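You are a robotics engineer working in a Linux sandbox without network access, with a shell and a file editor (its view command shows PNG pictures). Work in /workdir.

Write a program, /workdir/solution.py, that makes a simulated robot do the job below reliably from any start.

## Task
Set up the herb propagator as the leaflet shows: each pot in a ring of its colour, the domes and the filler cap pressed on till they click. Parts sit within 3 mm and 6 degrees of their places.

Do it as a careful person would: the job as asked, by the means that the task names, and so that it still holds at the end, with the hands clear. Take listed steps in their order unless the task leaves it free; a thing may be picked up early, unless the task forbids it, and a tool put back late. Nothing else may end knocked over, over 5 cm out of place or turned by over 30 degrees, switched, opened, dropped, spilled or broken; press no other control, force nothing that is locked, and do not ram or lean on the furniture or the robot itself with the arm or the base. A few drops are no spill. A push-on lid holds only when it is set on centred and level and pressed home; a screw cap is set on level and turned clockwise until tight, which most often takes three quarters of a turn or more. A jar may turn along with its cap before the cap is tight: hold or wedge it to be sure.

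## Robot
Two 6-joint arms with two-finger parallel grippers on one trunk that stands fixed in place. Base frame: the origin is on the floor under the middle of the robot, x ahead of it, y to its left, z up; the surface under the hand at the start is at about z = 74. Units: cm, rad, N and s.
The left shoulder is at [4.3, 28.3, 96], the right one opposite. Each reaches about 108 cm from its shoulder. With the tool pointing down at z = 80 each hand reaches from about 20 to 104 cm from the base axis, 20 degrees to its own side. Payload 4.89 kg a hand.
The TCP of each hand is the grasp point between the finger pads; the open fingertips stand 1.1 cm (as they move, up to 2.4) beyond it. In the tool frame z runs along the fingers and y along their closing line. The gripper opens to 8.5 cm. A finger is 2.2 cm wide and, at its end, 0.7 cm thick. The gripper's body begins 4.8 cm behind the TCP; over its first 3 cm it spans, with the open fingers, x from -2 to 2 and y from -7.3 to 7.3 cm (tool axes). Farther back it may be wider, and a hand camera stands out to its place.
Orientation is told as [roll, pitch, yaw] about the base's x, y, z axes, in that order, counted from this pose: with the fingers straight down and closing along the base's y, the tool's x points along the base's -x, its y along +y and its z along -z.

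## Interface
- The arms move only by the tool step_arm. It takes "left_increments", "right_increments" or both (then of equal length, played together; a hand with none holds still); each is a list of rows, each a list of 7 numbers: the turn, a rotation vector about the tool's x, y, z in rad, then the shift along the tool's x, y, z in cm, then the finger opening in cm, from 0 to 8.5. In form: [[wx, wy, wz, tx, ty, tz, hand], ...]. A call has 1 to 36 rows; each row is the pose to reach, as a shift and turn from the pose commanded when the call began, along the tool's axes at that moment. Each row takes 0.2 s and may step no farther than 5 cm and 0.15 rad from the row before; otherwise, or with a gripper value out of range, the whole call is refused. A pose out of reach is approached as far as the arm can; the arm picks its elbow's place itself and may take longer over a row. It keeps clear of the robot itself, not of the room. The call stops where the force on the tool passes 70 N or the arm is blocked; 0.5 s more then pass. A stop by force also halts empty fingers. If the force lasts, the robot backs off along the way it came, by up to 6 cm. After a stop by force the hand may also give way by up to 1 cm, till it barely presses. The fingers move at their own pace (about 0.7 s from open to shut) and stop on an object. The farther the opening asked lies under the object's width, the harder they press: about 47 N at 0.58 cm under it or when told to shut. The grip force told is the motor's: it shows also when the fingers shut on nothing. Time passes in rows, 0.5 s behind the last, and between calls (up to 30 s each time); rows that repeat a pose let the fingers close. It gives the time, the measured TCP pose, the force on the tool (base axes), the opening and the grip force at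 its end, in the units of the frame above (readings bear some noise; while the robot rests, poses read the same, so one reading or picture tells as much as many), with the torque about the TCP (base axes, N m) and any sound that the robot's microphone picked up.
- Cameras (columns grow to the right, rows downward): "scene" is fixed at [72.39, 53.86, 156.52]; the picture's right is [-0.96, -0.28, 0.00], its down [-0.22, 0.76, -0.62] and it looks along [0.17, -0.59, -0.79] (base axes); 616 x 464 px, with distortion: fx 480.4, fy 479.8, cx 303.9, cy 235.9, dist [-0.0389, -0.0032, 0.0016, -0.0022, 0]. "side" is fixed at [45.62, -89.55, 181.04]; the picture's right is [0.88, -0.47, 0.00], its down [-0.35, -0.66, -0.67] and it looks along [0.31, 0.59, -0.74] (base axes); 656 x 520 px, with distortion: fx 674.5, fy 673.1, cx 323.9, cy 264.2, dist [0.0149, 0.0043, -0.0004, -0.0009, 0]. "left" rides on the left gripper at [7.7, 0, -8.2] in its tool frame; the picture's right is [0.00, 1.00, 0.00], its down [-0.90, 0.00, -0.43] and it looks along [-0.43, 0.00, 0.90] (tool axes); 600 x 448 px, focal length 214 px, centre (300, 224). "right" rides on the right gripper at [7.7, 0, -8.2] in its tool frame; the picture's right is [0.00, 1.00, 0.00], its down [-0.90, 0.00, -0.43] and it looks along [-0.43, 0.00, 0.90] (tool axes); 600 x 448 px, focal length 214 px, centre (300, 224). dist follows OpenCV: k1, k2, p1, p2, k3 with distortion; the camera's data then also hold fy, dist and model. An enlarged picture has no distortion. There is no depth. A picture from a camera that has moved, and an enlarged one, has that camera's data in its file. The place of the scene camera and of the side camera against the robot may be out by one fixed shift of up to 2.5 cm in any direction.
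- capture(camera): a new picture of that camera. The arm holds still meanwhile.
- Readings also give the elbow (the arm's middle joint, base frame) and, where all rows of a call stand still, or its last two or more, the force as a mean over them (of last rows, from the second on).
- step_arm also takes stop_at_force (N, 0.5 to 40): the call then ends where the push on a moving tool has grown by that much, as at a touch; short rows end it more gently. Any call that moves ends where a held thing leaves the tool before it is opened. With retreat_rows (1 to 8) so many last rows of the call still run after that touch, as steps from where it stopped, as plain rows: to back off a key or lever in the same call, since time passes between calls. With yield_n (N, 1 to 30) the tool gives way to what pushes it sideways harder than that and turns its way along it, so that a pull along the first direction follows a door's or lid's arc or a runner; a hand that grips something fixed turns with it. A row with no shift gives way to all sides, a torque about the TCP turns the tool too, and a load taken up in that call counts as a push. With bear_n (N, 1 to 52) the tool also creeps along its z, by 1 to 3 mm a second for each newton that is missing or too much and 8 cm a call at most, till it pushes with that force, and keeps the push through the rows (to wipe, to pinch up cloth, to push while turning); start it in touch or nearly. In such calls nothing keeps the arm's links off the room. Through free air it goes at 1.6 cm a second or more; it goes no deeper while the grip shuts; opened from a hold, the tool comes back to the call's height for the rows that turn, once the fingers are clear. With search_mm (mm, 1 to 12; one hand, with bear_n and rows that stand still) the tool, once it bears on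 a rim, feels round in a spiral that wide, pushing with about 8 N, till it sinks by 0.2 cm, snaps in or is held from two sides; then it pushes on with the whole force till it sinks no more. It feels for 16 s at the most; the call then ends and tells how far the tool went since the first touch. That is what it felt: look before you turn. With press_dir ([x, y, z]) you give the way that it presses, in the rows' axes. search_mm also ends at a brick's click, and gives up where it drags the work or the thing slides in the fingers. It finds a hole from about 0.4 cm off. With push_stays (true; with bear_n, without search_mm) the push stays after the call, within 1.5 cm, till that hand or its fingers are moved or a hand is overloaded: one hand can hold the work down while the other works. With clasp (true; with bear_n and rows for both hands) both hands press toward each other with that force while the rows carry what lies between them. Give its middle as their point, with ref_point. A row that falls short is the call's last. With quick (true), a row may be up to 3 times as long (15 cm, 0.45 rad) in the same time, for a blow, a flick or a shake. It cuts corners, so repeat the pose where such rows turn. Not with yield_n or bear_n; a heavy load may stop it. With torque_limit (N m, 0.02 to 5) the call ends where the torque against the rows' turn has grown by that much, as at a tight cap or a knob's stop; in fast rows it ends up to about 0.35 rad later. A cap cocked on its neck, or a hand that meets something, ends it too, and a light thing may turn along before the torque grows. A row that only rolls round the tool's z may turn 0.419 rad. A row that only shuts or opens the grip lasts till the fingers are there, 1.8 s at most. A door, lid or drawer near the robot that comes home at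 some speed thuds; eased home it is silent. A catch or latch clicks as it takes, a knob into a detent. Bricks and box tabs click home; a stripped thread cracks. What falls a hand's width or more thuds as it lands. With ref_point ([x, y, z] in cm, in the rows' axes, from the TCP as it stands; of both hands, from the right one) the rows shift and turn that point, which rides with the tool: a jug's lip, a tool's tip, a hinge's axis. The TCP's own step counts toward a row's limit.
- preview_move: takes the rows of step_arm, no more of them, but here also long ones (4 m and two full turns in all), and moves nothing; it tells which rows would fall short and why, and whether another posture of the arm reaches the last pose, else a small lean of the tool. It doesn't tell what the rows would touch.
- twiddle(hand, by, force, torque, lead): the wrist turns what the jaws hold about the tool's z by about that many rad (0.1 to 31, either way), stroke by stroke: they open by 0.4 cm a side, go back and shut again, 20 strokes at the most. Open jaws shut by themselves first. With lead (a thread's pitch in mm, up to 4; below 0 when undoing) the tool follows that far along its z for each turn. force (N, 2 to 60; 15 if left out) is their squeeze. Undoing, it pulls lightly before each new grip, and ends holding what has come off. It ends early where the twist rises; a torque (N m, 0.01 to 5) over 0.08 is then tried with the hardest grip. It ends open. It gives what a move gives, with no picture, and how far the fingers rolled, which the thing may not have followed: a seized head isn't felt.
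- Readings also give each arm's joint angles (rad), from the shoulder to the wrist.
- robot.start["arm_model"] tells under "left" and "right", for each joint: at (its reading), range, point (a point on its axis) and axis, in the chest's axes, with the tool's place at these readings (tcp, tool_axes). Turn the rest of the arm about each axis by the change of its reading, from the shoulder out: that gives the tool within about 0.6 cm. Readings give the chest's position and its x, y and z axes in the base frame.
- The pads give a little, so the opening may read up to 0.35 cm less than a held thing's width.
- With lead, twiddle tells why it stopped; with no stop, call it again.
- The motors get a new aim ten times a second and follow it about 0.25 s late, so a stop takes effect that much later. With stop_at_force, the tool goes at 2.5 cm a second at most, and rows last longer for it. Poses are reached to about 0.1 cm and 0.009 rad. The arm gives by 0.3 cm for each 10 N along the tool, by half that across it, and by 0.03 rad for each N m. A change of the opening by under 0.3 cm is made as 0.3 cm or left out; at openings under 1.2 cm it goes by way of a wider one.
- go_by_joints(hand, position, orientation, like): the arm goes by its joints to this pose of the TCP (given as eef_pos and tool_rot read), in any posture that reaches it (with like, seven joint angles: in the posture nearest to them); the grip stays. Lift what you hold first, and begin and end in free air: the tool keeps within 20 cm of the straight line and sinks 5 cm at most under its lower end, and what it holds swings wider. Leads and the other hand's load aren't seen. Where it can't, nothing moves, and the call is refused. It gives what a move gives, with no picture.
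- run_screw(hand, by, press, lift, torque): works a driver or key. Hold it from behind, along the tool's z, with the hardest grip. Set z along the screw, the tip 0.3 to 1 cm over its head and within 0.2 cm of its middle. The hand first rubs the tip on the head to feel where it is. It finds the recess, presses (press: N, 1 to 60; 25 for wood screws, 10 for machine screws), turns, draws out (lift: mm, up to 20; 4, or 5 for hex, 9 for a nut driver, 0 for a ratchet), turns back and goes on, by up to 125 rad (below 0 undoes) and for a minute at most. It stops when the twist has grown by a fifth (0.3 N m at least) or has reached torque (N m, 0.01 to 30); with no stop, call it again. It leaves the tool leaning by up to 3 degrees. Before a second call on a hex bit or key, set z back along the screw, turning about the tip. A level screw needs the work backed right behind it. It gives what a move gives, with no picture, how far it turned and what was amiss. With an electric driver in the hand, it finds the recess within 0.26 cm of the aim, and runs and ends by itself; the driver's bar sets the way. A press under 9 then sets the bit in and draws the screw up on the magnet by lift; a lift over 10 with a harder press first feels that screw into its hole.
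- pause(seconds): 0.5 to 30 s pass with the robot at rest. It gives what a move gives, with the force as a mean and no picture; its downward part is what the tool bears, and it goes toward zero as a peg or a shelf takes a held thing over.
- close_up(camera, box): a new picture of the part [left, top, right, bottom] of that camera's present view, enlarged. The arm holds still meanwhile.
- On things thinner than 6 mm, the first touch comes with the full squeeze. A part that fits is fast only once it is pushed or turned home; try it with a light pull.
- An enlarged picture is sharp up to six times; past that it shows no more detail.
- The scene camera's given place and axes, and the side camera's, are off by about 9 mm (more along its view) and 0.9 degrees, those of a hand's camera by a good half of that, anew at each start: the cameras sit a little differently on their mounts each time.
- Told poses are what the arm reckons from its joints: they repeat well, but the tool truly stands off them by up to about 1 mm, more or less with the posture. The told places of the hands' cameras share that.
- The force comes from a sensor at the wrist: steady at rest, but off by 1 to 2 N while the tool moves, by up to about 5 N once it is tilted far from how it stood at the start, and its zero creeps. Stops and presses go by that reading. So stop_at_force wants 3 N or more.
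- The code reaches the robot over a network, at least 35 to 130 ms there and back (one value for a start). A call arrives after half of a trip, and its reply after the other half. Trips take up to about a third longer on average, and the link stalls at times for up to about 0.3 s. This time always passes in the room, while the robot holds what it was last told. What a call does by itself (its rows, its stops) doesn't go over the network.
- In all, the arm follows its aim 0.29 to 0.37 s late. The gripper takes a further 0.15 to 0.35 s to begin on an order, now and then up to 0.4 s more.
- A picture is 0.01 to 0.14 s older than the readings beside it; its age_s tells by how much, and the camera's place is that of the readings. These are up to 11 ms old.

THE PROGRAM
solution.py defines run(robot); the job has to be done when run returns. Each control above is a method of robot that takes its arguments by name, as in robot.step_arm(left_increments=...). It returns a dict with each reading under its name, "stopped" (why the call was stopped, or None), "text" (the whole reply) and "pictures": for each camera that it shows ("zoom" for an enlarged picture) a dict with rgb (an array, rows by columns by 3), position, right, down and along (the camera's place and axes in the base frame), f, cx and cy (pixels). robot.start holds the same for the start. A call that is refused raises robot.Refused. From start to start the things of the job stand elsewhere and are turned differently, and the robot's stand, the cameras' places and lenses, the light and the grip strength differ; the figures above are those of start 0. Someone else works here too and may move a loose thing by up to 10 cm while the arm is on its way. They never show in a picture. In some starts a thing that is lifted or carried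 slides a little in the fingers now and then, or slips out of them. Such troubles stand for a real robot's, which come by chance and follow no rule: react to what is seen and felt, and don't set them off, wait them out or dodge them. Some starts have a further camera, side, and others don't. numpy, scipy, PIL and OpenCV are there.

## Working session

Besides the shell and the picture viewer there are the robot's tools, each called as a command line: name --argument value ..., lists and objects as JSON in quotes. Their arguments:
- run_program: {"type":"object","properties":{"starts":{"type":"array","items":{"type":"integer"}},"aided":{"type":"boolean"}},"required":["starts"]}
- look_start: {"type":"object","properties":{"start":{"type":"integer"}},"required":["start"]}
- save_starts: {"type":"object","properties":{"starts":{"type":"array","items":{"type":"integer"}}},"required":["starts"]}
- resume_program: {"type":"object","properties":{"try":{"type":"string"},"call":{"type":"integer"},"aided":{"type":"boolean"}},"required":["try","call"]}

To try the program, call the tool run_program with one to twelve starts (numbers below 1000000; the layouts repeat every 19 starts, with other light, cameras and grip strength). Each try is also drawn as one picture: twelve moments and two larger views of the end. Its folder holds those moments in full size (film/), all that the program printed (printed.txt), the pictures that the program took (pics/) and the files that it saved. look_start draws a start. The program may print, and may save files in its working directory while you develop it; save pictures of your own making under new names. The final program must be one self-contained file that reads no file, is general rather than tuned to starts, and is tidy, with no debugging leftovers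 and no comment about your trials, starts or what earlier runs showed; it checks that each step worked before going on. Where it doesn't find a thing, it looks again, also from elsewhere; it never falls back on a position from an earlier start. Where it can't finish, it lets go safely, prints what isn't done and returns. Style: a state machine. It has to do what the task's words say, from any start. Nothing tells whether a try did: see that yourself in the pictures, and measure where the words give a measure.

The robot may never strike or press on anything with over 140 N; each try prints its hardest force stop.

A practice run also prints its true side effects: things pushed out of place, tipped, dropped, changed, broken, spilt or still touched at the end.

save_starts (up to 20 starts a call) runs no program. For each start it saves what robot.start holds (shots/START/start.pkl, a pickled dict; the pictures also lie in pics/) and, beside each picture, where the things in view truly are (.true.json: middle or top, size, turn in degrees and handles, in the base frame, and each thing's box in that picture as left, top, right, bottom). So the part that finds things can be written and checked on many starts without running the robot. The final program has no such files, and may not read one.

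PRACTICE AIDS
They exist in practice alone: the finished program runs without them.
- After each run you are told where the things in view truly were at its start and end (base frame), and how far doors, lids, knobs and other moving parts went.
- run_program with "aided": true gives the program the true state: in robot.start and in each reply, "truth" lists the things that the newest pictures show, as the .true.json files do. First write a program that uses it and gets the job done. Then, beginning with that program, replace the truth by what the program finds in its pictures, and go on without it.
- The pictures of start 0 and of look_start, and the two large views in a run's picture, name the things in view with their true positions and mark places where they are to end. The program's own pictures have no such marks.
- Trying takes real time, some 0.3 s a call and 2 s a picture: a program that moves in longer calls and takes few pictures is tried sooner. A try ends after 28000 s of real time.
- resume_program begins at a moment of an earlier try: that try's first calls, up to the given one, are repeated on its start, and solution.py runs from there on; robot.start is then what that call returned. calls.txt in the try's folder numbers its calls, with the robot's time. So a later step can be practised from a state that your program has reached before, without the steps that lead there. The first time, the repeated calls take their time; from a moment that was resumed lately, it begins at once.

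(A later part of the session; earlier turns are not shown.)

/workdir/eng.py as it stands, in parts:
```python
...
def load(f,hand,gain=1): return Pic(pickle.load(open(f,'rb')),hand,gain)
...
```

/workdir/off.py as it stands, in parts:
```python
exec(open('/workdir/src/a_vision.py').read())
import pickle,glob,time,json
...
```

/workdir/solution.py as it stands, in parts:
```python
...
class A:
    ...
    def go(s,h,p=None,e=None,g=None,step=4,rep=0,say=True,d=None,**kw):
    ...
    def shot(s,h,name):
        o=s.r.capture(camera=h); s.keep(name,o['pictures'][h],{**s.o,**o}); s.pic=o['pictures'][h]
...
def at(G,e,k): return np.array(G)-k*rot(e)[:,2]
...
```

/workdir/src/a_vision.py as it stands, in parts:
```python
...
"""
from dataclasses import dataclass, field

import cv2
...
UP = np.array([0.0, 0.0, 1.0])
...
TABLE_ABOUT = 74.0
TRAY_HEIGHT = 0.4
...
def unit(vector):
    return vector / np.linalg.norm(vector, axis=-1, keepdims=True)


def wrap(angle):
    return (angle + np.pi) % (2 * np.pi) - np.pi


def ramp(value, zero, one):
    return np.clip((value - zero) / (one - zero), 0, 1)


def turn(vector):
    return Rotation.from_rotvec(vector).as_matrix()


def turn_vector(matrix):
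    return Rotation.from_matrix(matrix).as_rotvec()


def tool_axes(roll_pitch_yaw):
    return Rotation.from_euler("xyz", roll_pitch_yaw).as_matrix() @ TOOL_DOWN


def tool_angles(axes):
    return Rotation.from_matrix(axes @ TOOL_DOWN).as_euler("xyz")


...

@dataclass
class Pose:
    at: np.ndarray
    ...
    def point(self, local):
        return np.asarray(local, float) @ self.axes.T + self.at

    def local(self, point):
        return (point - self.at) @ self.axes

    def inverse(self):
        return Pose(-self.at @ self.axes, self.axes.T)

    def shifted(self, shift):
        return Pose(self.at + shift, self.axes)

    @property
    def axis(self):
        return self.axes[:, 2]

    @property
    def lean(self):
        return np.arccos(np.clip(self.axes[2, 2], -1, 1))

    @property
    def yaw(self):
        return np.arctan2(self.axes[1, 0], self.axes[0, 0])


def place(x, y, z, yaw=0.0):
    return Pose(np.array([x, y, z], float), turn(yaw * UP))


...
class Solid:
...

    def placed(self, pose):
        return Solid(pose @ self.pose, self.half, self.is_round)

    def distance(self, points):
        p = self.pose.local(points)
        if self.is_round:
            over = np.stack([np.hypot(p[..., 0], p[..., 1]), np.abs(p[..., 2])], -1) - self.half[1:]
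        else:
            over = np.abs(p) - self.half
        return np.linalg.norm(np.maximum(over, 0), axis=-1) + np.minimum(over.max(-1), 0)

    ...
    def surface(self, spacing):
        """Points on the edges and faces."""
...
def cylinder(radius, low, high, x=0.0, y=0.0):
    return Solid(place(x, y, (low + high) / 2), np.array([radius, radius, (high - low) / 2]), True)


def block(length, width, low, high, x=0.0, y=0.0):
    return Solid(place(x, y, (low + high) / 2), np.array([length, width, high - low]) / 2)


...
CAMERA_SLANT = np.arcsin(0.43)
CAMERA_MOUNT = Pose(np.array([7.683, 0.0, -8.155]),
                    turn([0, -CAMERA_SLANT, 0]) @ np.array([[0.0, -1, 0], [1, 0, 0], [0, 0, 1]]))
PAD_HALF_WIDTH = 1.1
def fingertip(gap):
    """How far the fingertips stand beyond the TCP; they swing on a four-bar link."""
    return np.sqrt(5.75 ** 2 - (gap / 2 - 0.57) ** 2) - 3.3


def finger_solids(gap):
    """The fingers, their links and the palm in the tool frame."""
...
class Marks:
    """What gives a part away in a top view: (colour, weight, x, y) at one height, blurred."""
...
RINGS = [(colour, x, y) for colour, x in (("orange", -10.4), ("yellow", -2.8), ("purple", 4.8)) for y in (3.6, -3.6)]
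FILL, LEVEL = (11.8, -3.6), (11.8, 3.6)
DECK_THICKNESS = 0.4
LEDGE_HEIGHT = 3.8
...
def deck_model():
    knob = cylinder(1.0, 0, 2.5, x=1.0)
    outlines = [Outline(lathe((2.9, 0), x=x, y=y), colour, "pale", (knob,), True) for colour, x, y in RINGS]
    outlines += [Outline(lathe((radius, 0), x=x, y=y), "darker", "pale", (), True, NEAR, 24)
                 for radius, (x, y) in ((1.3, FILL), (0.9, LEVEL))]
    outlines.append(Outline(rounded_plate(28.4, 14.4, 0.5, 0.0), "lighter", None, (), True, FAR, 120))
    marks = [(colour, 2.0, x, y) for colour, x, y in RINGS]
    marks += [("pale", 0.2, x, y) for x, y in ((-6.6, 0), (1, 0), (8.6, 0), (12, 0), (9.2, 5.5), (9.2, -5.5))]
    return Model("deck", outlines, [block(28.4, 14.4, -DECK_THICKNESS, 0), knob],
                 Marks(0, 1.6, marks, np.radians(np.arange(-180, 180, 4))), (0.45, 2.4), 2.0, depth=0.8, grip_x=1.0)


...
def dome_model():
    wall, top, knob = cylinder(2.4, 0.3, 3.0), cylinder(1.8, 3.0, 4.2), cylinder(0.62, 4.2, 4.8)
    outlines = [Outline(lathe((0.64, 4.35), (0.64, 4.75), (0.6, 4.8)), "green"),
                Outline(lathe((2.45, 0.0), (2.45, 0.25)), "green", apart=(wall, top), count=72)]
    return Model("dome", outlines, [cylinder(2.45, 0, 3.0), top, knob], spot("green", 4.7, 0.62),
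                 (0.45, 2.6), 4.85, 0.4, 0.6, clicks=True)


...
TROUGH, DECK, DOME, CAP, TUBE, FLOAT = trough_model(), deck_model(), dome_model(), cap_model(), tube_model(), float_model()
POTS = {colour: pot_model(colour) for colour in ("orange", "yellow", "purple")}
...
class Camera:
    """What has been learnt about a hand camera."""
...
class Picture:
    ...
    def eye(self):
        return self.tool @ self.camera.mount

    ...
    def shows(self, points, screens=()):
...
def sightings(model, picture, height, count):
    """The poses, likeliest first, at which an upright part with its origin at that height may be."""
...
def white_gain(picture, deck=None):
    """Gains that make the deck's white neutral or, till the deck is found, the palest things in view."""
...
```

```bash
cd /workdir; python - <<'EOF'
s=open('src/a_vision.py').read()
s=s.replace("Marks(0, 1.6, marks,","Marks(0, 2.3, marks,").replace("[(colour, 2.0, x, y) for colour, x, y in RINGS]","[(colour, 2.5, x, y) for colour, x, y in RINGS]")
s=s.replace("(0.45, 2.6), 4.85, 0.4, 0.6","(0.65, 2.7), 4.85, 0.4, 0.6")
s=s.replace('''    def placed(self, pose):
        return [solid.placed(pose) for solid in self.solids]
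''','''    @property
    def height(self):
        return self.points[:, 2].max()

    def placed(self, pose):
        return [solid.placed(pose) for solid in self.solids]
''')
s=s.replace("@dataclass\nclass Model:","@dataclass(eq=False)\nclass Model:")
s=s.replace('''    def distance(self, points):
        p = self.pose.local(points)''','''    @property
    def top(self):
        return self.pose.at[2] + np.abs(self.pose.axes[2]) @ self.half

    def distance(self, points):
        p = self.pose.local(points)''')
open('src/a_vision.py','w').write(s)
EOF
cat > src/b_arm.py <<'EOF'


# ---------------------------------------------------------------- the arms

SIDE_OFFSET, WRIST_LINK, WRIST_TO_TCP, WRIST_RADIUS = 13.4, 10.0, 24.2, 4.6
FULL_STRETCH, ROLL_LIMIT = 81.6, 2.92
FULLY_OPEN = 8.5
MOST_ROWS = 36


@dataclass
class Posture:
    """How an arm stands for a tool pose; joints are points along its wrist."""
    heading: float
    stretch: float
    roll: float
    joints: np.ndarray


class Arm:
    def __init__(self, robot, side):
        self.robot, self.side = robot, side
        self.base = np.add(robot.start["chest position"], robot.start["arm_model"][side]["point"][0])
        self.sign = np.sign(self.base[1])
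        self.lens = robot.start["pictures"][side]
        self.camera = Camera()
        self.reading = robot.start
        self.opening = FULLY_OPEN
        self.clicked = False

    @property
    def pose(self):
        return Pose(np.array(self.reading[self.side + "_eef_pos"]), tool_axes(self.reading[self.side + "_tool_rot"]))

    @property
    def force(self):
        return np.array(self.reading[self.side + "_ft_force"])

    @property
    def gap(self):
        return self.reading[self.side + "_finger_gap"]

    def holds(self, model):
        return abs(self.gap - model.width) < 0.45 and self.reading[self.side + "_grip_force"] > 4

    def posture(self, pose):
        outer = pose.at - WRIST_TO_TCP * pose.axis
        x, y, _ = outer - self.base
        heading = np.arctan2(y, x) + self.sign * np.arcsin(SIDE_OFFSET / max(np.hypot(x, y), SIDE_OFFSET))
        across = np.array([-np.sin(heading), np.cos(heading), 0.0])
        link = unit(np.cross(pose.axis, across))
        inner = outer - WRIST_LINK * link
        stretch = np.sqrt(((inner - self.base) ** 2).sum() - SIDE_OFFSET ** 2)
        joints = [outer, inner, inner - 2.4 * link] + [inner + self.sign * k * across for k in (6, 12, 17)]
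        return Posture(heading, stretch, np.arctan2(link @ pose.axes[:, 1], -link @ pose.axes[:, 0]), np.array(joints))

    def angles(self, pose):
        """Roll, pitch and yaw, the yaw counted the way round that the wrist can go."""
        roll, pitch, yaw = tool_angles(pose.axes)
        heading = self.posture(pose).heading
        return np.array([roll, pitch, heading + wrap(yaw - heading)])

    def leg(self, start, goal, step):
        """The poses of a straight move that starts and ends gently."""
        first, last = self.angles(start), self.angles(goal)
        roll, pitch, yaw = np.abs(last - first)
        length = max(np.linalg.norm(goal.at - start.at) / step, np.hypot(roll + yaw, pitch) / 0.135)
        steps = np.r_[0.5, np.ones(max(int(np.ceil(length)) - 1, 0)), 0.5]
        return [Pose(start.at + share * (goal.at - start.at), tool_axes(first + share * (last - first)))
                for share in np.cumsum(steps) / steps.sum()]

    def play(self, rows, **options):
        self.reading = self.robot.step_arm(**{self.side + "_increments": np.array(rows).tolist()}, **options)
        self.clicked |= bool(re.search("heard.*(snap|click)", self.reading["text"]))
        return not self.reading["stopped"]

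    def move(self, *goals, opening=None, step=4.5, **options):
        """Go through the goals in turn; False if the hand was stopped on the way."""
        self.opening = self.opening if opening is None else opening
        while goals:
            start = self.pose
            legs = [self.leg(a, b, step) for a, b in zip((start, *goals), goals)]
            path = sum(legs, [])[:MOST_ROWS]
            rows = [[*turn_vector(start.axes.T @ pose.axes), *start.local(pose.at), self.opening] for pose in path]
            if not self.play(rows, **options):
                return False
            if len(path) == MOST_ROWS and np.linalg.norm(self.pose.at - path[-1].at) > 5:
                return False
            goals = goals[(np.cumsum([len(leg) for leg in legs]) <= MOST_ROWS).sum():]
        return True

    def feel(self, *goals):
        """Go slowly and stop at a touch."""
        return self.move(*goals, step=0.45, stop_at_force=5)

    def rise(self, height):
        return self.move(self.pose.shifted(height * UP), step=2.5)

    def grip(self, opening):
        self.opening = opening
        self.play([[0, 0, 0, 0, 0, 0, opening]])

    def look(self, points=None):
        """A picture from the hand, enlarged round the points if any are given."""
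        if points is None:
            return Picture(self.robot.capture(camera=self.side)["pictures"][self.side], self.camera, self.gap)
        size = np.array(self.lens["rgb"].shape[1::-1])
        ahead = (self.pose @ self.camera.mount).local(points)
        uv = size / 2 + self.lens["f"] * ahead[:, :2] / np.maximum(ahead[:, 2:], 1)
        half = size / 2 * np.clip(1.3 * (np.ptp(uv, axis=0) / size).max(), 1 / 6, 1)
        middle = np.clip((uv.min(0) + uv.max(0)) / 2, half, size - half)
        box = np.round(np.r_[middle - half, middle + half]).astype(int).tolist()
        return Picture(self.robot.close_up(camera=self.side, box=box)["pictures"]["zoom"], self.camera, self.gap)

    def vantage(self, target, distance, turned, pitch, roll=0.0):
        """A pose whose camera sees the target beyond the fingers, drawn in till it is within reach."""
        outward = unit((target - self.base) * [1, 1, 0])
        axes = tool_axes([roll, pitch, np.arctan2(outward[1], outward[0]) + 0.17 * self.sign + turned])
        sight = axes @ CAMERA_MOUNT.axes @ unit(np.array([0, -0.15, 1]))
        pose = Pose(target - distance * sight - axes @ CAMERA_MOUNT.at, axes)
        pose.at[2] = max(pose.at[2], TABLE_ABOUT + 17)
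        while self.posture(pose).stretch > FULL_STRETCH - 2:
            pose = pose.shifted(-outward)
        return pose

    def rest_pose(self):
        turned = np.clip(self.angles(self.pose)[2] - self.posture(self.pose).heading, -2.6, 2.6)
        return Pose(self.base + [48, 6 * self.sign, 9], tool_axes([0, 0, 0.4 * self.sign + turned]))


# ---------------------------------------------------------------- planning grips

SPINS = [place(0, 0, 0, spin) for spin in np.radians(np.arange(0, 360, 5))]
PITCHES = (0.2, 0.3, 0.4, 0.5, 0.6, 0.7, 0.8, 0.9, 1.0)
FINGER_PLAY = 1.3
LEAST_ROOM, AMPLE_ROOM = 0.2, 1.3
TURN_COST = 0.04


@lru_cache
def hand_points(width, opening):
    """Points on the hand as it closes from an opening on a part's width."""
    fingers = np.vstack([solid.surface(0.55 if solid.half.min() < 0.5 else 1.2) for solid in finger_solids(opening)])
    body = [block(4.4, 6.0, -4.0, 0.2).placed(Pose(CAMERA_MOUNT.at, turn([0, -CAMERA_SLANT, 0]))), cylinder(4.6, -20, -12)]
    return np.vstack([fingers + (fingertip(width) - fingertip(opening)) * UP] + [solid.surface(1.3) for solid in body])


def pinch(model, pitch):
    """The tool's pose on a part's axis, the pads as far down their band as they may go."""
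    axes = tool_axes([0, pitch, 0])
    height = model.band[0] + min(PAD_HALF_WIDTH * abs(np.sin(pitch)), 0.3 * np.ptp(model.band))
    return Pose(height * UP - fingertip(model.width) * axes[:, 2], axes)


def spin_costs(arm, anchor, tool, points, obstacles, floor):
    """For each spin of the tool about the anchor's axis: what it costs in room and reach, and the wrist's roll."""
    poses = [anchor @ spin @ tool for spin in SPINS]
    postures = [arm.posture(pose) for pose in poses]
    rolls = np.array([posture.roll for posture in postures])
    stretch = np.array([max(posture.stretch, arm.posture(pose.shifted(10 * UP)).stretch)
                        for pose, posture in zip(poses, postures)])
    downward = np.array([pose.axis[2] < -0.5 for pose in poses])
    usable = np.flatnonzero((np.abs(rolls) < ROLL_LIMIT) & (stretch < FULL_STRETCH - 0.4) & downward)
    costs = np.full(len(SPINS), np.inf)
    if len(usable):
        cloud = np.array([np.vstack([poses[k].point(points), postures[k].joints]) for k in usable])
        girth = np.r_[np.zeros(len(points)), np.full(cloud.shape[1] - len(points), WRIST_RADIUS)]
        lowest = (cloud[..., 2] - girth).min(0)
        room = [(cloud[..., 2] - girth).min(1) - floor]
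        for solid in obstacles:
            low = lowest < solid.top + AMPLE_ROOM
            if low.any():
                room.append((solid.distance(cloud[:, low]) - girth[low]).min(1))
        tight = (np.maximum(AMPLE_ROOM - np.array(room), 0) ** 2).sum(0) + 0.3 * ramp(stretch[usable], 78, FULL_STRETCH)
        costs[usable] = np.where(np.min(room, axis=0) > LEAST_ROOM, tight, np.inf)
    return costs, rolls


@dataclass
class Grip:
    """tool is the hand's pose in the part's frame, spin the turn that the part is given for its place."""
    arm: Arm
    tool: Pose
    spin: Pose
    cost: float


def plan_grip(arm, model, start, goal, around_start, around_goal, floor):
    """The roomiest way for an arm to take a part from start to goal, or None."""
    points, handle = hand_points(model.width, model.width + FINGER_PLAY), place(model.grip_x, 0, 0)
    roll_now, best = arm.posture(arm.pose).roll, None
    for pitch in PITCHES + tuple(-pitch for pitch in PITCHES if start.lean > 0.5):
        slant, tool = 0.8 * abs(pitch) + 0.3 * (pitch < 0), pinch(model, pitch)
        if best and best.cost < slant:
            continue
        taking, take_rolls = spin_costs(arm, start @ handle, tool, points, around_start, floor)
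        if np.isinf(taking).all():
            continue
        putting, put_rolls = spin_costs(arm, goal @ handle, tool, points, around_goal, floor)
        total = slant + (taking + TURN_COST * np.abs(take_rolls - roll_now))[:, None] + putting
        total += TURN_COST * np.abs(take_rolls[:, None] - put_rolls)
        if model is DECK:
            total[~np.eye(len(SPINS), dtype=bool)] = np.inf
        take, put = np.unravel_index(total.argmin(), total.shape)
        if total[take, put] < (best.cost if best else np.inf):
            best = Grip(arm, handle @ SPINS[take] @ tool, SPINS[put] @ SPINS[take].inverse(), total[take, put])
    return best


def plan_press(arm, top, obstacles, floor):
    """The tool's pose with the lower edge of the shut fingertips on a point, or None."""
    roll_now, options = arm.posture(arm.pose).roll, []
    for pitch in PITCHES[:6]:
        axes = tool_axes([0, pitch, 0])
        tool = Pose(-axes @ [0.25 - PAD_HALF_WIDTH, 0, fingertip(0)], axes)
        costs, rolls = spin_costs(arm, Pose(top), tool, hand_points(0, 0), obstacles, floor)
        costs += 1.5 * pitch + 0.15 * np.abs(rolls - roll_now)
        options.append((costs.min(), Pose(top) @ SPINS[costs.argmin()] @ tool))
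    cost, pose = min(options, key=lambda option: option[0])
    return pose if np.isfinite(cost) else None
EOF
cat > src/c_job.py <<'EOF'


# ---------------------------------------------------------------- the job

HOVER = 2.0
ARM_STIFFNESS = np.array([40.0, 40.0, 16.0])
PRESS_FORCES = (18, 30, 42, 53)
MOST_TRIES = 8
GOOD_FIT = 0.4
UPRIGHT = (1.0, 1.0, 0.25, 0.003, 0.003, 0.001)
SEARCH_SPOTS = ((82, 30), (98, 35), (80, 5), (78, 52), (102, 12), (102, 55), (66, 25))
CALIBRATION_VIEWS = ((-2.8, 0.7), (-2.8, 0.0), (-1.6, 0.1, -0.4), (-0.3, -0.2), (-1.0, 0.45))


@dataclass(eq=False)
class Part:
    model: Model
    pose: Pose


@dataclass(eq=False)
class Seat:
    """A place in the deck's frame; filled is where its part was seen once it was put there."""
    model: Model
    where: str
    pose: Pose
    under: "Seat" = None
    filled: Pose = None
    clicked: bool = False
    tries: int = 0

    @property
    def done(self):
        return self.filled is not None and (self.clicked or not self.model.clicks)

    @property
    def target(self):
        """What goes on or into another part follows that one."""
        if self.under and self.under.filled:
            return self.pose.shifted((self.under.filled.at - self.under.pose.at) * [1, 1, 0])
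        return self.pose


def leaflet_steps():
    pots = [Seat(POTS[colour], f"in the {'back' if y > 0 else 'front'} {colour} ring", place(x, y, -3.0))
            for colour, x, y in RINGS]
    domes = [Seat(DOME, "on the pot " + pot.where, pot.pose.shifted(4.8 * UP), pot) for pot in pots]
    tube = Seat(TUBE, "in LEVEL", place(*LEVEL, -3.2))
    return [[Seat(DECK, "in the trough", place(0, 0, 0))], [Seat(CAP, "in FILL", place(*FILL, -0.8))],
            pots, domes, [tube], [Seat(FLOAT, "in the gauge tube", place(*LEVEL, -3.4), tube)]]


def flat_distance(a, b):
    return np.linalg.norm((a - b)[..., :2], axis=-1)


def locate(model, picture, height, screens=()):
    """The best fit of the deck or the trough anywhere in a picture, or None."""
    fits = [fit(model, guess, [picture], (2, 2, 0.6, 0.01, 0.01, 0.1), 2.0, screens)
            for guess in sightings(model, picture, height, 3)]
    return max((found for found in fits if found.score > 0.5), key=lambda found: found.score, default=None)


class Job:
    """The state machine: each state is a method that returns the next one."""

    def __init__(self, robot):
        self.robot = robot
        self.arms = [Arm(robot, "left"), Arm(robot, "right")]
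        self.arm = self.arms[0]
        self.steps = leaflet_steps()
        self.seats = sum(self.steps, [])
        self.table = TABLE_ABOUT
        self.base = None
        self.loose = []
        self.seat = self.part = self.grip = self.held = None
        self.searches = 0

    def run(self):
        state = self.find_deck
        while state:
            state = state()

    # ------------------------------------------------------------ what is where

    @property
    def deck_is_in(self):
        return self.seats[0].done

    @property
    def floor(self):
        return self.table + TRAY_HEIGHT

    def built(self, *without):
        """The solids of the propagator as it stands."""
        if self.base is None:
            return []
        return TROUGH.placed(self.base) + [solid for seat in self.seats if seat.filled and seat not in without
                                           for solid in seat.model.placed(self.base @ seat.filled)]

    def obstacles(self, *without):
        return self.built(*without) + [solid for part in self.loose if part not in without
                                       for solid in part.model.placed(part.pose)]

    def missing(self, model):
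        """How many parts of a kind are neither in their places nor known to stand elsewhere."""
        return (sum(seat.model is model and not seat.filled for seat in self.seats)
                - sum(part.model is model for part in self.loose))

    def note_parts(self, picture):
        """Add the standing parts that a picture shows in new places; True if there are any."""
        screens, changed = self.built(), False
        if self.base:
            screens.append(block(30, 16, -LEDGE_HEIGHT, 0.6).placed(self.base))
        for model in {seat.model for seat in self.seats[1:] if not seat.filled}:
            for guess in sightings(model, picture, self.table + 0.25, 30):
                known = any(part.model is model and flat_distance(part.pose.at, guess.at) < 0.9 for part in self.loose)
                if known or not picture.shows(guess.point([[0, 0, model.marks.height]]), screens)[0]:
                    continue
                found = fit(model, guess, [picture], UPRIGHT, screens=screens)
                overlapped = [part for part in self.loose if part.model is not DECK
                              and flat_distance(part.pose.at, found.pose.at) < 0.4 * (part.model.width + model.width)]
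                same = any(part.model is model and flat_distance(part.pose.at, found.pose.at) < 0.9 for part in overlapped)
                if found.score > GOOD_FIT and not same:
                    self.loose = [part for part in self.loose if part not in overlapped] + [Part(model, found.pose)]
                    changed = True
        return changed

    def measure(self, model, guess, slack, screens):
        """Fit a part to a close-up; None if it isn't there."""
        found = fit(model, guess, [self.arm.look(guess.point(model.points))], slack, screens=screens)
        return found.pose if found.score > GOOD_FIT else None

    def measure_base(self, picture, screens=()):
        """Bring the propagator's place up to date; False if the picture doesn't show it."""
        model, height = DECK if self.deck_is_in else TROUGH, self.table + LEDGE_HEIGHT
        screens = [*screens, *self.obstacles(self.seats[0])]
        screens = [solid for solid in screens if solid.top > height + 0.5]
        found = self.base and fit(model, place(*self.base.at[:2], height, self.base.yaw), [picture],
                                  (1, 1, 0.1, 0.004, 0.004, 0.05), 0.8, screens)
        if not found or found.score < 0.5:
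            found = locate(model, picture, height)
        if found:
            self.base = found.pose
        return bool(found)

    def measure_held(self):
        """Bring the part's pose in the fingers up to date; False if the picture doesn't show it."""
        model, tool = self.seat.model, self.arm.pose
        picture = self.arm.look((tool @ self.held).point(model.points))
        slack = (0.4, 0.1, 0.4, 0.01, 0.03, 0.01) if model is not DECK else (0.5, 0.3, 0.5, 0.1, 0.1, 0.1)
        found = fit(model, picture.tool @ self.held, [picture], slack, frame=tool.axes)
        if found.score > GOOD_FIT:
            self.held = picture.tool.inverse() @ found.pose
        return found.score > GOOD_FIT

    # ------------------------------------------------------------ getting about

    def take_arm(self, arm):
        """Send the other arm to its rest if it is in the way."""
        other = self.arms[arm is self.arms[0]]
        if np.linalg.norm(other.pose.at - other.rest_pose().at) > 2:
            self.arm = other
            self.travel(other.rest_pose())
        self.arm = arm

    def travel(self, goal, opening=None):
        """Go up, across above everything near the way, and down."""
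        arm, start = self.arm, self.arm.pose
        points = hand_points(arm.gap // 1, arm.gap // 1)
        if self.held:
            points = np.vstack([points, self.held.point(self.seat.model.points)])
        way = np.linspace(start.at, goal.at, 30)
        span = 18 if self.held and self.seat.model is DECK else 10
        tops = [solid.top for solid in self.obstacles() if flat_distance(way, solid.pose.at).min() < span + solid.half[0]]
        height = max(tops + [self.table + 7]) + HOVER
        up, over = (pose.shifted(max(height - pose.point(points)[:, 2].min(), 0) * UP) for pose in (start, goal))
        if up.at[2] > start.at[2] + 0.3 and not arm.move(up, step=2.5):
            return False
        return arm.move(*([over] if over.at[2] > goal.at[2] + 0.3 else []), goal, opening=opening)

    def view(self, target, distance=30.0, turned=-2.7, pitch=0.4, roll=0.0):
        self.travel(self.arm.vantage(target, distance, turned, pitch, roll), FULLY_OPEN)
        return self.arm.look()

    def search_views(self, arms):
        for x, y in SEARCH_SPOTS:
            for arm in arms:
                self.take_arm(arm)
                yield self.view(np.array([x, y * arm.sign, self.table]), 32.0)

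    def calibrate(self, deck, height_slack):
        """Fit the hand camera's place together with the deck's; the deck's pose, or None."""
        camera = self.arm.camera
        pictures = [self.view(deck.at, 25.0, *angles) for angles in CALIBRATION_VIEWS]
        found = fit(DECK, deck, pictures, (2, 2, height_slack, 0.01, 0.01, 0.1), 2.0, self.built(self.seats[0])[4:], camera=camera)
        camera.calibrated = found.score > 0.85
        if not camera.calibrated:
            camera.mount = CAMERA_MOUNT
            return None
        camera.gain = np.mean([white_gain(picture, found.pose) for picture in pictures], axis=0)
        for picture in pictures:
            self.note_parts(picture)
        return found.pose

    def hover_over(self, model, pose, tool):
        """The tool's pose lifted till the fingertips are clear above the part."""
        top = max(pose.point(model.points)[:, 2].max(), self.table + 6)
        return tool.shifted((top + HOVER - tool.point(hand_points(model.width, model.width))[:, 2].min()) * UP)

    def seat_tool(self):
        """Where the tool has to be for the held part to be home."""
        return self.base @ self.seat.target @ self.grip.spin @ self.held.inverse()

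    # ------------------------------------------------------------ states

    def find_deck(self):
        for picture in self.search_views(self.arms):
            self.arm.camera.gain = white_gain(picture)
            found = locate(DECK, picture, self.floor + DECK_THICKNESS)
            if found:
                self.arm.camera.gain = white_gain(picture, found.pose)
                deck = self.calibrate(place(*found.pose.at[:2], self.floor + DECK_THICKNESS, found.pose.yaw), 0.3)
                if deck:
                    self.loose.append(Part(DECK, deck))
                    return self.find_trough
        return self.finish

    def find_trough(self):
        height = self.table + LEDGE_HEIGHT
        for y in (0, 25, -25):
            found = locate(TROUGH, self.view(np.array([82, y, self.table]), 32.0), height)
            if found:
                pictures = [self.view(found.pose.at, 24.0, *angles) for angles in ((-2.8, 0.6), (-1.9, 0.1))]
                found = fit(TROUGH, found.pose, pictures, (1, 1, 0.4, 0.002, 0.002, 0.05), 1.0)
                if found.score > 0.6:
                    self.base, self.table = found.pose, found.pose.at[2] - LEDGE_HEIGHT
                    return self.choose
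        return self.finish

    def find_base(self):
        for distance, turned in ((30.0, -2.7), (40.0, -2.0), (40.0, -1.0)):
            if self.measure_base(self.view(self.base.at, distance, turned)):
                return self.choose
        return self.finish

    def calibrate_other(self):
        self.take_arm(next(arm for arm in self.arms if not arm.camera.calibrated))
        for distance in (28.0, 36.0, 32.0):
            picture = self.view(self.base.at, distance)
            self.arm.camera.gain = white_gain(picture)
            found = locate(DECK, picture, self.base.at[2])
            if found:
                self.arm.camera.gain = white_gain(picture, found.pose)
                if self.calibrate(place(*found.pose.at[:2], self.base.at[2], found.pose.yaw), 0.1):
                    return self.choose
        return self.finish

    def choose(self):
        """Pick the next place in the leaflet's order, a part for it and the way to hold that."""
        step = next((step for step in self.steps if not all(seat.done for seat in step)), None)
        if step is None:
            return self.inspect
        seats = [seat for seat in step if not seat.done]
        if any(seat.tries >= MOST_TRIES for seat in seats):
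            return self.finish
        if step is self.steps[2] and not all(arm.camera.calibrated for arm in self.arms):
            return self.calibrate_other
        self.seat = next((seat for seat in seats if seat.filled), None)
        if self.seat:
            return self.press
        if not self.searches and any(self.missing(seat.model) > 0 for seat in seats):
            return self.search
        arms = [arm for arm in self.arms if arm.camera.calibrated]
        for part in sorted(self.loose, key=lambda part: min(flat_distance(part.pose.at, arm.base) for arm in arms)):
            nearest = min(arms, key=lambda arm: flat_distance(part.pose.at, arm.base))
            for seat in sorted(seats, key=lambda seat: -flat_distance(self.base.point(seat.pose.at), nearest.base)):
                grips = [self.plan(arm, part, seat) for arm in arms if seat.model is part.model]
                if any(grips):
                    self.grip = min(filter(None, grips), key=lambda grip: grip.cost + 0.15 * (grip.arm is not self.arm))
                    self.part, self.seat = part, seat
                    return self.approach
        return self.search

    def plan(self, arm, part, seat):
        goal = self.base @ seat.target
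        around_goal = self.obstacles(part, seat.under)
        if seat.model is DECK:
            around_goal = []
        elif seat.model.depth > 1:
            goal = goal.shifted(0.6 * UP)
        return plan_grip(arm, part.model, part.pose, goal, self.obstacles(), around_goal, self.floor)

    def search(self):
        """Look over the table till every part of the present step is found."""
        self.searches += 1
        if self.searches > 3:
            return self.finish
        wanted = {seat.model for seat in next(step for step in self.steps if not all(seat.done for seat in step))}
        for picture in self.search_views([self.arm]):
            self.note_parts(picture)
            if all(self.missing(model) <= 0 for model in wanted):
                break
        return self.choose

    def approach(self):
        """Hover over the part and see that it, and what is round it, still stand where they did."""
        part, model = self.part, self.part.model
        self.take_arm(self.grip.arm)
        self.travel(self.hover_over(model, part.pose, part.pose @ self.grip.tool), model.width + FINGER_PLAY)
        if self.note_parts(self.arm.look()):
            return self.choose
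        slack = UPRIGHT if model is not DECK else (1, 1, 0.3, 0.003, 0.003, 0.1)
        pose = self.measure(model, part.pose, slack, self.obstacles(part))
        if pose is None:
            self.seat.tries += 1
            self.loose.remove(part)
            return self.choose
        part.pose = pose
        return self.grasp

    def grasp(self):
        arm, part, model = self.arm, self.part, self.part.model
        self.seat.tries += 1
        goal = part.pose @ self.grip.tool
        hover = self.hover_over(model, part.pose, goal)
        arm.feel(hover.shifted(-HOVER / 2 * UP), goal)
        slack = (0.5, 0.5, 0.15, 0.003, 0.003, 0.05 if model is DECK else 0.001)
        pose = self.measure(model, part.pose, slack, self.obstacles(part))
        if pose and flat_distance(pose.at, part.pose.at) < 0.6 and arm.pose.at[2] < goal.at[2] + 0.4:
            part.pose, goal = pose, pose @ self.grip.tool
            if flat_distance(goal.at, arm.pose.at) > 0.2:
                arm.feel(goal)
            arm.grip(model.width - model.squeeze)
            if arm.holds(model):
                held = arm.pose.inverse() @ part.pose
                self.held = held.shifted([0, -held.point([model.grip_x, 0, model.band[0]])[1], 0])
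                self.loose.remove(part)
                return self.carry
            arm.grip(model.width + FINGER_PLAY)
        arm.rise(hover.at[2] - arm.pose.at[2])
        return self.approach if self.seat.tries < MOST_TRIES else self.finish

    def carry(self):
        """Bring the part over its place; the deck stops short, where the trough still shows."""
        goal = self.seat_tool().shifted((self.seat.model.depth + HOVER) * UP)
        if self.seat.model is DECK:
            goal = goal.shifted(8 * UP - 13 * unit(goal.axes[:, 0] * [1, 1, 0]))
        self.travel(goal)
        return self.align if self.arm.holds(self.seat.model) else self.lost

    def align(self):
        """Measure the place and the held part from the same spot and line them up."""
        arm, model = self.arm, self.seat.model
        for _ in range(4):
            if not self.measure_base(arm.look(), model.placed(arm.pose @ self.held)) or not self.measure_held():
                return self.finish
            goal = self.seat_tool().shifted((model.depth + HOVER) * UP)
            off = flat_distance(goal.at, arm.pose.at)
            if off < 0.5:
                return self.insert
            self.travel(goal) if off > 2 else arm.move(goal)
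            if not arm.holds(model):
                return self.lost
            if model is DECK:
                break
        return self.insert

    def insert(self):
        arm, model = self.arm, self.seat.model
        home, arm.clicked = self.seat_tool(), False
        arm.feel(home.shifted((model.depth + 0.8) * UP), home.shifted(-0.8 * UP))
        if not arm.holds(model):
            return self.lost
        if arm.pose.at[2] - home.at[2] < max(0.45, 0.35 * model.depth):
            return self.release
        self.seat.tries += 1
        arm.rise(home.at[2] + model.depth + HOVER - arm.pose.at[2])
        return self.carry if self.seat.tries < MOST_TRIES else self.finish

    def release(self):
        arm, model = self.arm, self.seat.model
        self.part = Part(model, arm.pose @ self.held)
        arm.grip(model.width + FINGER_PLAY)
        self.held = None
        arm.rise(self.hover_over(model, self.part.pose, arm.pose).at[2] - arm.pose.at[2])
        return self.check

    def check(self):
        """See that the part sits in its place."""
        seat, model = self.seat, self.seat.model
        picture = self.arm.look()
        if model is DECK:
            found = fit(DECK, self.base, [picture], (1, 1, 0.5, 0.05, 0.05, 0.05), 0.8)
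            if found.score > 0.5 and found.pose.lean < 0.014 and abs(found.pose.at[2] - self.base.at[2]) < 0.35:
                self.base, self.table, seat.filled = found.pose, found.pose.at[2] - LEDGE_HEIGHT, seat.pose
            else:
                self.loose.append(Part(DECK, found.pose))
        else:
            if not self.measure_base(picture, model.placed(self.base @ seat.target)):
                return self.find_base
            pose = self.measure(model, self.base @ seat.target, (0.3, 0.3, 0.15, 0.01, 0.01, 0.001), self.built(seat, seat.under))
            if pose and flat_distance(self.base.local(pose.at), seat.target.at) < 0.35:
                seat.filled, seat.clicked = self.base.inverse() @ pose, self.arm.clicked
            else:
                self.loose.append(Part(model, pose or self.part.pose))
        self.searches = 0
        return self.choose

    def press(self):
        """Push the part home with the shut fingertips, a little harder each time, till it clicks."""
        arm, seat = self.arm, self.seat
        seat.tries += 1
        touch = plan_press(arm, (self.base @ seat.filled).point([0, 0, seat.model.height]), self.built(seat), self.floor)
        if touch is None:
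            return self.finish
        arm.move(touch.shifted(HOVER * UP), opening=0)
        arm.grip(0)
        arm.clicked, unloaded = False, arm.force
        if not arm.feel(touch.shifted(0.8 * UP), touch.shifted(-UP)):
            contact, pushed = arm.pose, np.zeros(3)
            for force in PRESS_FORCES:
                if arm.clicked or arm.pose.at[2] < contact.at[2] - 0.8:
                    break
                more = np.clip((arm.force - unloaded - force * UP) / ARM_STIFFNESS, [-0.2, -0.2, -1.1], 0.2)
                arm.move(arm.pose.shifted(more), step=0.5)
                pushed += more
            arm.move(arm.pose.shifted(-pushed), arm.pose.shifted(HOVER * UP - pushed), step=1.0)
        else:
            arm.rise(HOVER + 1)
        seat.clicked = arm.clicked
        if seat.clicked:
            return self.choose
        arm.grip(seat.model.width + FINGER_PLAY)
        self.part, seat.filled = Part(seat.model, self.base @ seat.filled), None
        return self.check

    def lost(self):
        self.held = None
        self.arm.grip(FULLY_OPEN)
        self.note_parts(self.view(self.arm.pose.at * [1, 1, 0] + self.table * UP))
        return self.choose

    def inspect(self):
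        self.view(self.base.at, 26.0)
        return self.finish

    def finish(self):
        for arm in self.arms:
            self.arm = arm
            self.travel(arm.rest_pose())
        undone = [f"{seat.model.name} {seat.where}" for seat in self.seats if not seat.done]
        print("Not done: " + "; ".join(undone) if undone else "The propagator is set up.")


def run(robot):
    Job(robot).run()
EOF
python - <<'EOF'
s=open('/workdir/src/a_vision.py').read()
s=s.replace("from dataclasses import dataclass, field\n","import re\nfrom dataclasses import dataclass, field\nfrom functools import lru_cache\n")
open('/workdir/src/a_vision.py','w').write(s)
EOF
cat > src/dev.py <<'EOF'


# ================================================================ dev only
import pickle as _pk, time as _t, traceback as _tb, json as _js
np.set_printoptions(precision=2, suppress=True, linewidth=200)
_LOG = open("log.txt", "w")
def _log(*a):
    print(*a, file=_LOG); _LOG.flush()
_D = dict(call=0, fits=[], truth=None, t0=_t.time(), time=0.0, quiet=False)

class _Robot:
    def __init__(s, r): s.r, s.start, s.Refused = r, r.start, r.Refused
    def __getattr__(s, name):
        f = getattr(s.r, name)
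        def g(**kw):
            o = f(**kw); _D["call"] += 1; _D["time"] = o.get("time", _D["time"])
            if "truth" in o and o["truth"]: _D["truth"] = o["truth"]
            for k, p in (o.get("pictures") or {}).items(): p["id"] = "%03d_%s" % (_D["call"] + 1, k)
            if name == "step_arm":
                h = "left" if "left_increments" in kw else "right"
                extra = [l[:110] for l in o["text"].split("\n") if not l.startswith(("left_", "right_", "chest", "time", "left joints", "right joints"))]
                _log("   #%d %.0fs %s %drows" % (_D["call"], o["time"], h[0], len(kw[h + "_increments"])), np.array(o[h + "_eef_pos"]), np.array(o[h + "_tool_rot"]), "F", o[h + "_ft_force"], "gap", o[h + "_finger_gap"], o[h + "_grip_force"], extra or "")
            return o
        return g

_pinit = Picture.__init__
def _pi(s, shot, camera, gap):
    _pinit(s, shot, camera, gap); s.id, s.gap = shot.get("id"), gap
Picture.__init__ = _pi

def _sol(x): return (x.pose.at, x.pose.axes, x.half, x.is_round)
_fit = fit
def fit(model, guess, pictures, slack, reach=0.6, screens=(), frame=None, camera=None, **kw):
    c = pictures[0].camera; m0 = c.mount
    r = _fit(model, guess, pictures, slack, reach, screens, frame, camera, **kw)
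    tr = ""
    if _D["truth"]:
        key = model.name.split()[0] if "pot" in model.name else model.name
        mid = r.pose.point([0, 0, {"deck": 1.05, "trough": -1.7, "dome": 2.4, "filler cap": 1.2, "gauge tube": 3.8, "float": 4.95}.get(model.name, 2.7)])
        ts = [t for t in _D["truth"] if key in t["name"]]
        if ts:
            t = min(ts, key=lambda t: np.linalg.norm(mid - t["centre"])); tr = "ERR %s tilt %s" % (mid - t["centre"], t["tilt"]) + (" yaw %s" % t["yaw"] if model in (DECK, TROUGH) else "")
    if r.score > 0.25 or not _D["quiet"]:
        _log("      fit%d %s %s s%.2f" % (len(_D["fits"]), model.name, pictures[-1].id, r.score), r.pose.at, "d", r.pose.at - guess.at, "ax(deg)", np.degrees(r.pose.axis[:2]).round(1), "yaw %.2f" % np.degrees(r.pose.yaw) if model in (DECK, TROUGH) else "%s/%s" % (r.matched.astype(int), r.seen.astype(int)), tr, ("mount %s" % (c.mount.at - CAMERA_MOUNT.at)) if camera else "")
        _D["fits"].append(dict(model=model.name, guess=(guess.at, guess.axes), pics=[(p.id, p.gap) for p in pictures], slack=slack, reach=reach, screens=[_sol(x) for x in screens], frame=frame, cal=camera is not None, mount=(m0.at, m0.axes), gain=c.gain, pose=(r.pose.at, r.pose.axes), score=r.score, truth=_D["truth"], kw=kw))
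    return r

_np = Job.note_parts
def _note(s, *a, **k):
    _D["quiet"] = True; r = _np(s, *a, **k); _D["quiet"] = False
    if r: _log("      loose:", "; ".join("%s %s" % (p.model.name, p.pose.at.round(1)) for p in s.loose))
    return r
Job.note_parts = _note

def _run(s):
    state = s.find_deck; seq = []
    while state:
        _log("== %s call %d t %.0f real %.0f" % (state.__name__, _D["call"], _D["time"], _t.time() - _D["t0"]), s.seat and (s.seat.model.name, s.seat.where, s.seat.tries))
        if state.__name__ == "approach": _log("      grip", s.grip.arm.side, "cost %.2f" % s.grip.cost, "pick", s.grip.arm.angles(s.part.pose @ s.grip.tool), "put", s.grip.arm.angles(s.base @ s.seat.target @ s.grip.spin @ s.grip.tool), s.part.pose.at)
        seq.append(state.__name__)
        state = state()
    print("states", {n: seq.count(n) for n in dict.fromkeys(seq)}, "sim %.0f real %.0f calls %d" % (_D["time"], _t.time() - _D["t0"], _D["call"]))
Job.run = _run

_main = run
def run(robot):
    try: _main(_Robot(robot))
    except Exception: _log(_tb.format_exc()); print(_tb.format_exc()[-700:])
    _pk.dump(_D["fits"], open("fits.pkl", "wb"))
EOF
cat > build.sh <<'EOF'
#!/bin/sh
# build.sh [dev]
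cd /workdir; cat src/a_vision.py src/b_arm.py src/c_job.py > solution.py
[ "$1" = dev ] && cat src/dev.py >> solution.py
python -m py_compile solution.py; wc -l solution.py
EOF
chmod +x build.sh; ./build.sh dev
cat > g7.py <<'EOF'
exec(open('src/a_vision.py').read()+open('src/b_arm.py').read()+open('src/c_job.py').read())
import pickle,glob,json,time,sys
np.set_printoptions(precision=2,suppress=True,linewidth=190)
class Rb: pass
r=Rb(); r.start=pickle.load(open('shots/2/start.pkl','rb')); j=Job(r)
def cov(arm,D,views):
    rows=[]
    for v in views:
        p=arm.vantage(D,25.,*v); e=p@CAMERA_MOUNT; l=e.local(D); 
        print('   ',p.at,arm.angles(p),'roll %.2f'%arm.posture(p).roll,'uv',(300+214*l[0]/l[2]).round(),(224+214*l[1]/l[2]).round(),'d %.0f'%l[2])
        rows.append(np.hstack([p.axes,-np.eye(3)])/.07)
    J=np.vstack(rows); return np.sqrt(np.diag(np.linalg.inv(J.T@J+np.eye(6)*.5)))
for arm,D in ((j.arms[0],[88.5,22,74.8]),(j.arms[1],[83,7,77.8]),(j.arms[1],[85,-13,77.8])):
    print(cov(arm,np.array(D),CALIBRATION_VIEWS))
EOF
python g7.py
```

```text
1336 solution.py
    [78.43 19.17 91.  ] [ 0.    0.7  -2.87] roll 2.74 uv 300.0 205.0 d 29
    [88.11 21.89 91.  ] [ 0.    0.   -2.87] roll 2.79 uv 300.0 191.0 d 25
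    [80.82 22.87 91.  ] [-0.4   0.1  -1.67] roll 1.53 uv 430.0 223.0 d 22
    [85.94 22.98 91.  ] [ 0.   -0.2  -0.37] roll 0.31 uv 300.0 189.0 d 25
    [81.29 18.27 91.  ] [ 0.    0.45 -1.07] roll 0.78 uv 365.0 254.0 d 27
[0.04 0.04 0.09 0.04 0.04 0.09]
    [75.26 -0.04 91.  ] [ 0.   0.7 -2.4] roll 2.79 uv 300.0 196.0 d 26
    [79.33  4.58 93.56] [ 0.   0.  -2.4] roll 2.81 uv 306.0 156.0 d 23
    [72.52 -3.26 92.2 ] [-0.4  0.1 -1.2] roll 1.50 uv 537.0 170.0 d 16
    [80.27  6.74 93.33] [ 0.  -0.2  0.1] roll 0.34 uv 300.0 192.0 d 25
    [77.97 -4.07 91.82] [-0.    0.45 -0.6 ] roll 0.77 uv 404.0 236.0 d 25
[0.04 0.04 0.09 0.04 0.04 0.09]
    [ 75.94 -18.23  91.  ] [ 0.    0.7  -2.62] roll 2.76 uv 300.0 196.0 d 26
    [ 84.65 -13.2   93.56] [ 0.    0.   -2.62] roll 2.81 uv 300.0 192.0 d 25
    [ 79.14 -18.37  92.2 ] [-0.4   0.1  -1.42] roll 1.49 uv 431.0 180.0 d 19
    [ 82.28 -12.68  93.33] [ 0.   -0.2  -0.12] roll 0.33 uv 300.0 192.0 d 25
    [ 84.3  -20.33  91.82] [ 0.    0.45 -0.82] roll 0.77 uv 348.0 212.0 d 25
[0.04 0.04 0.09 0.04 0.04 0.09]
```

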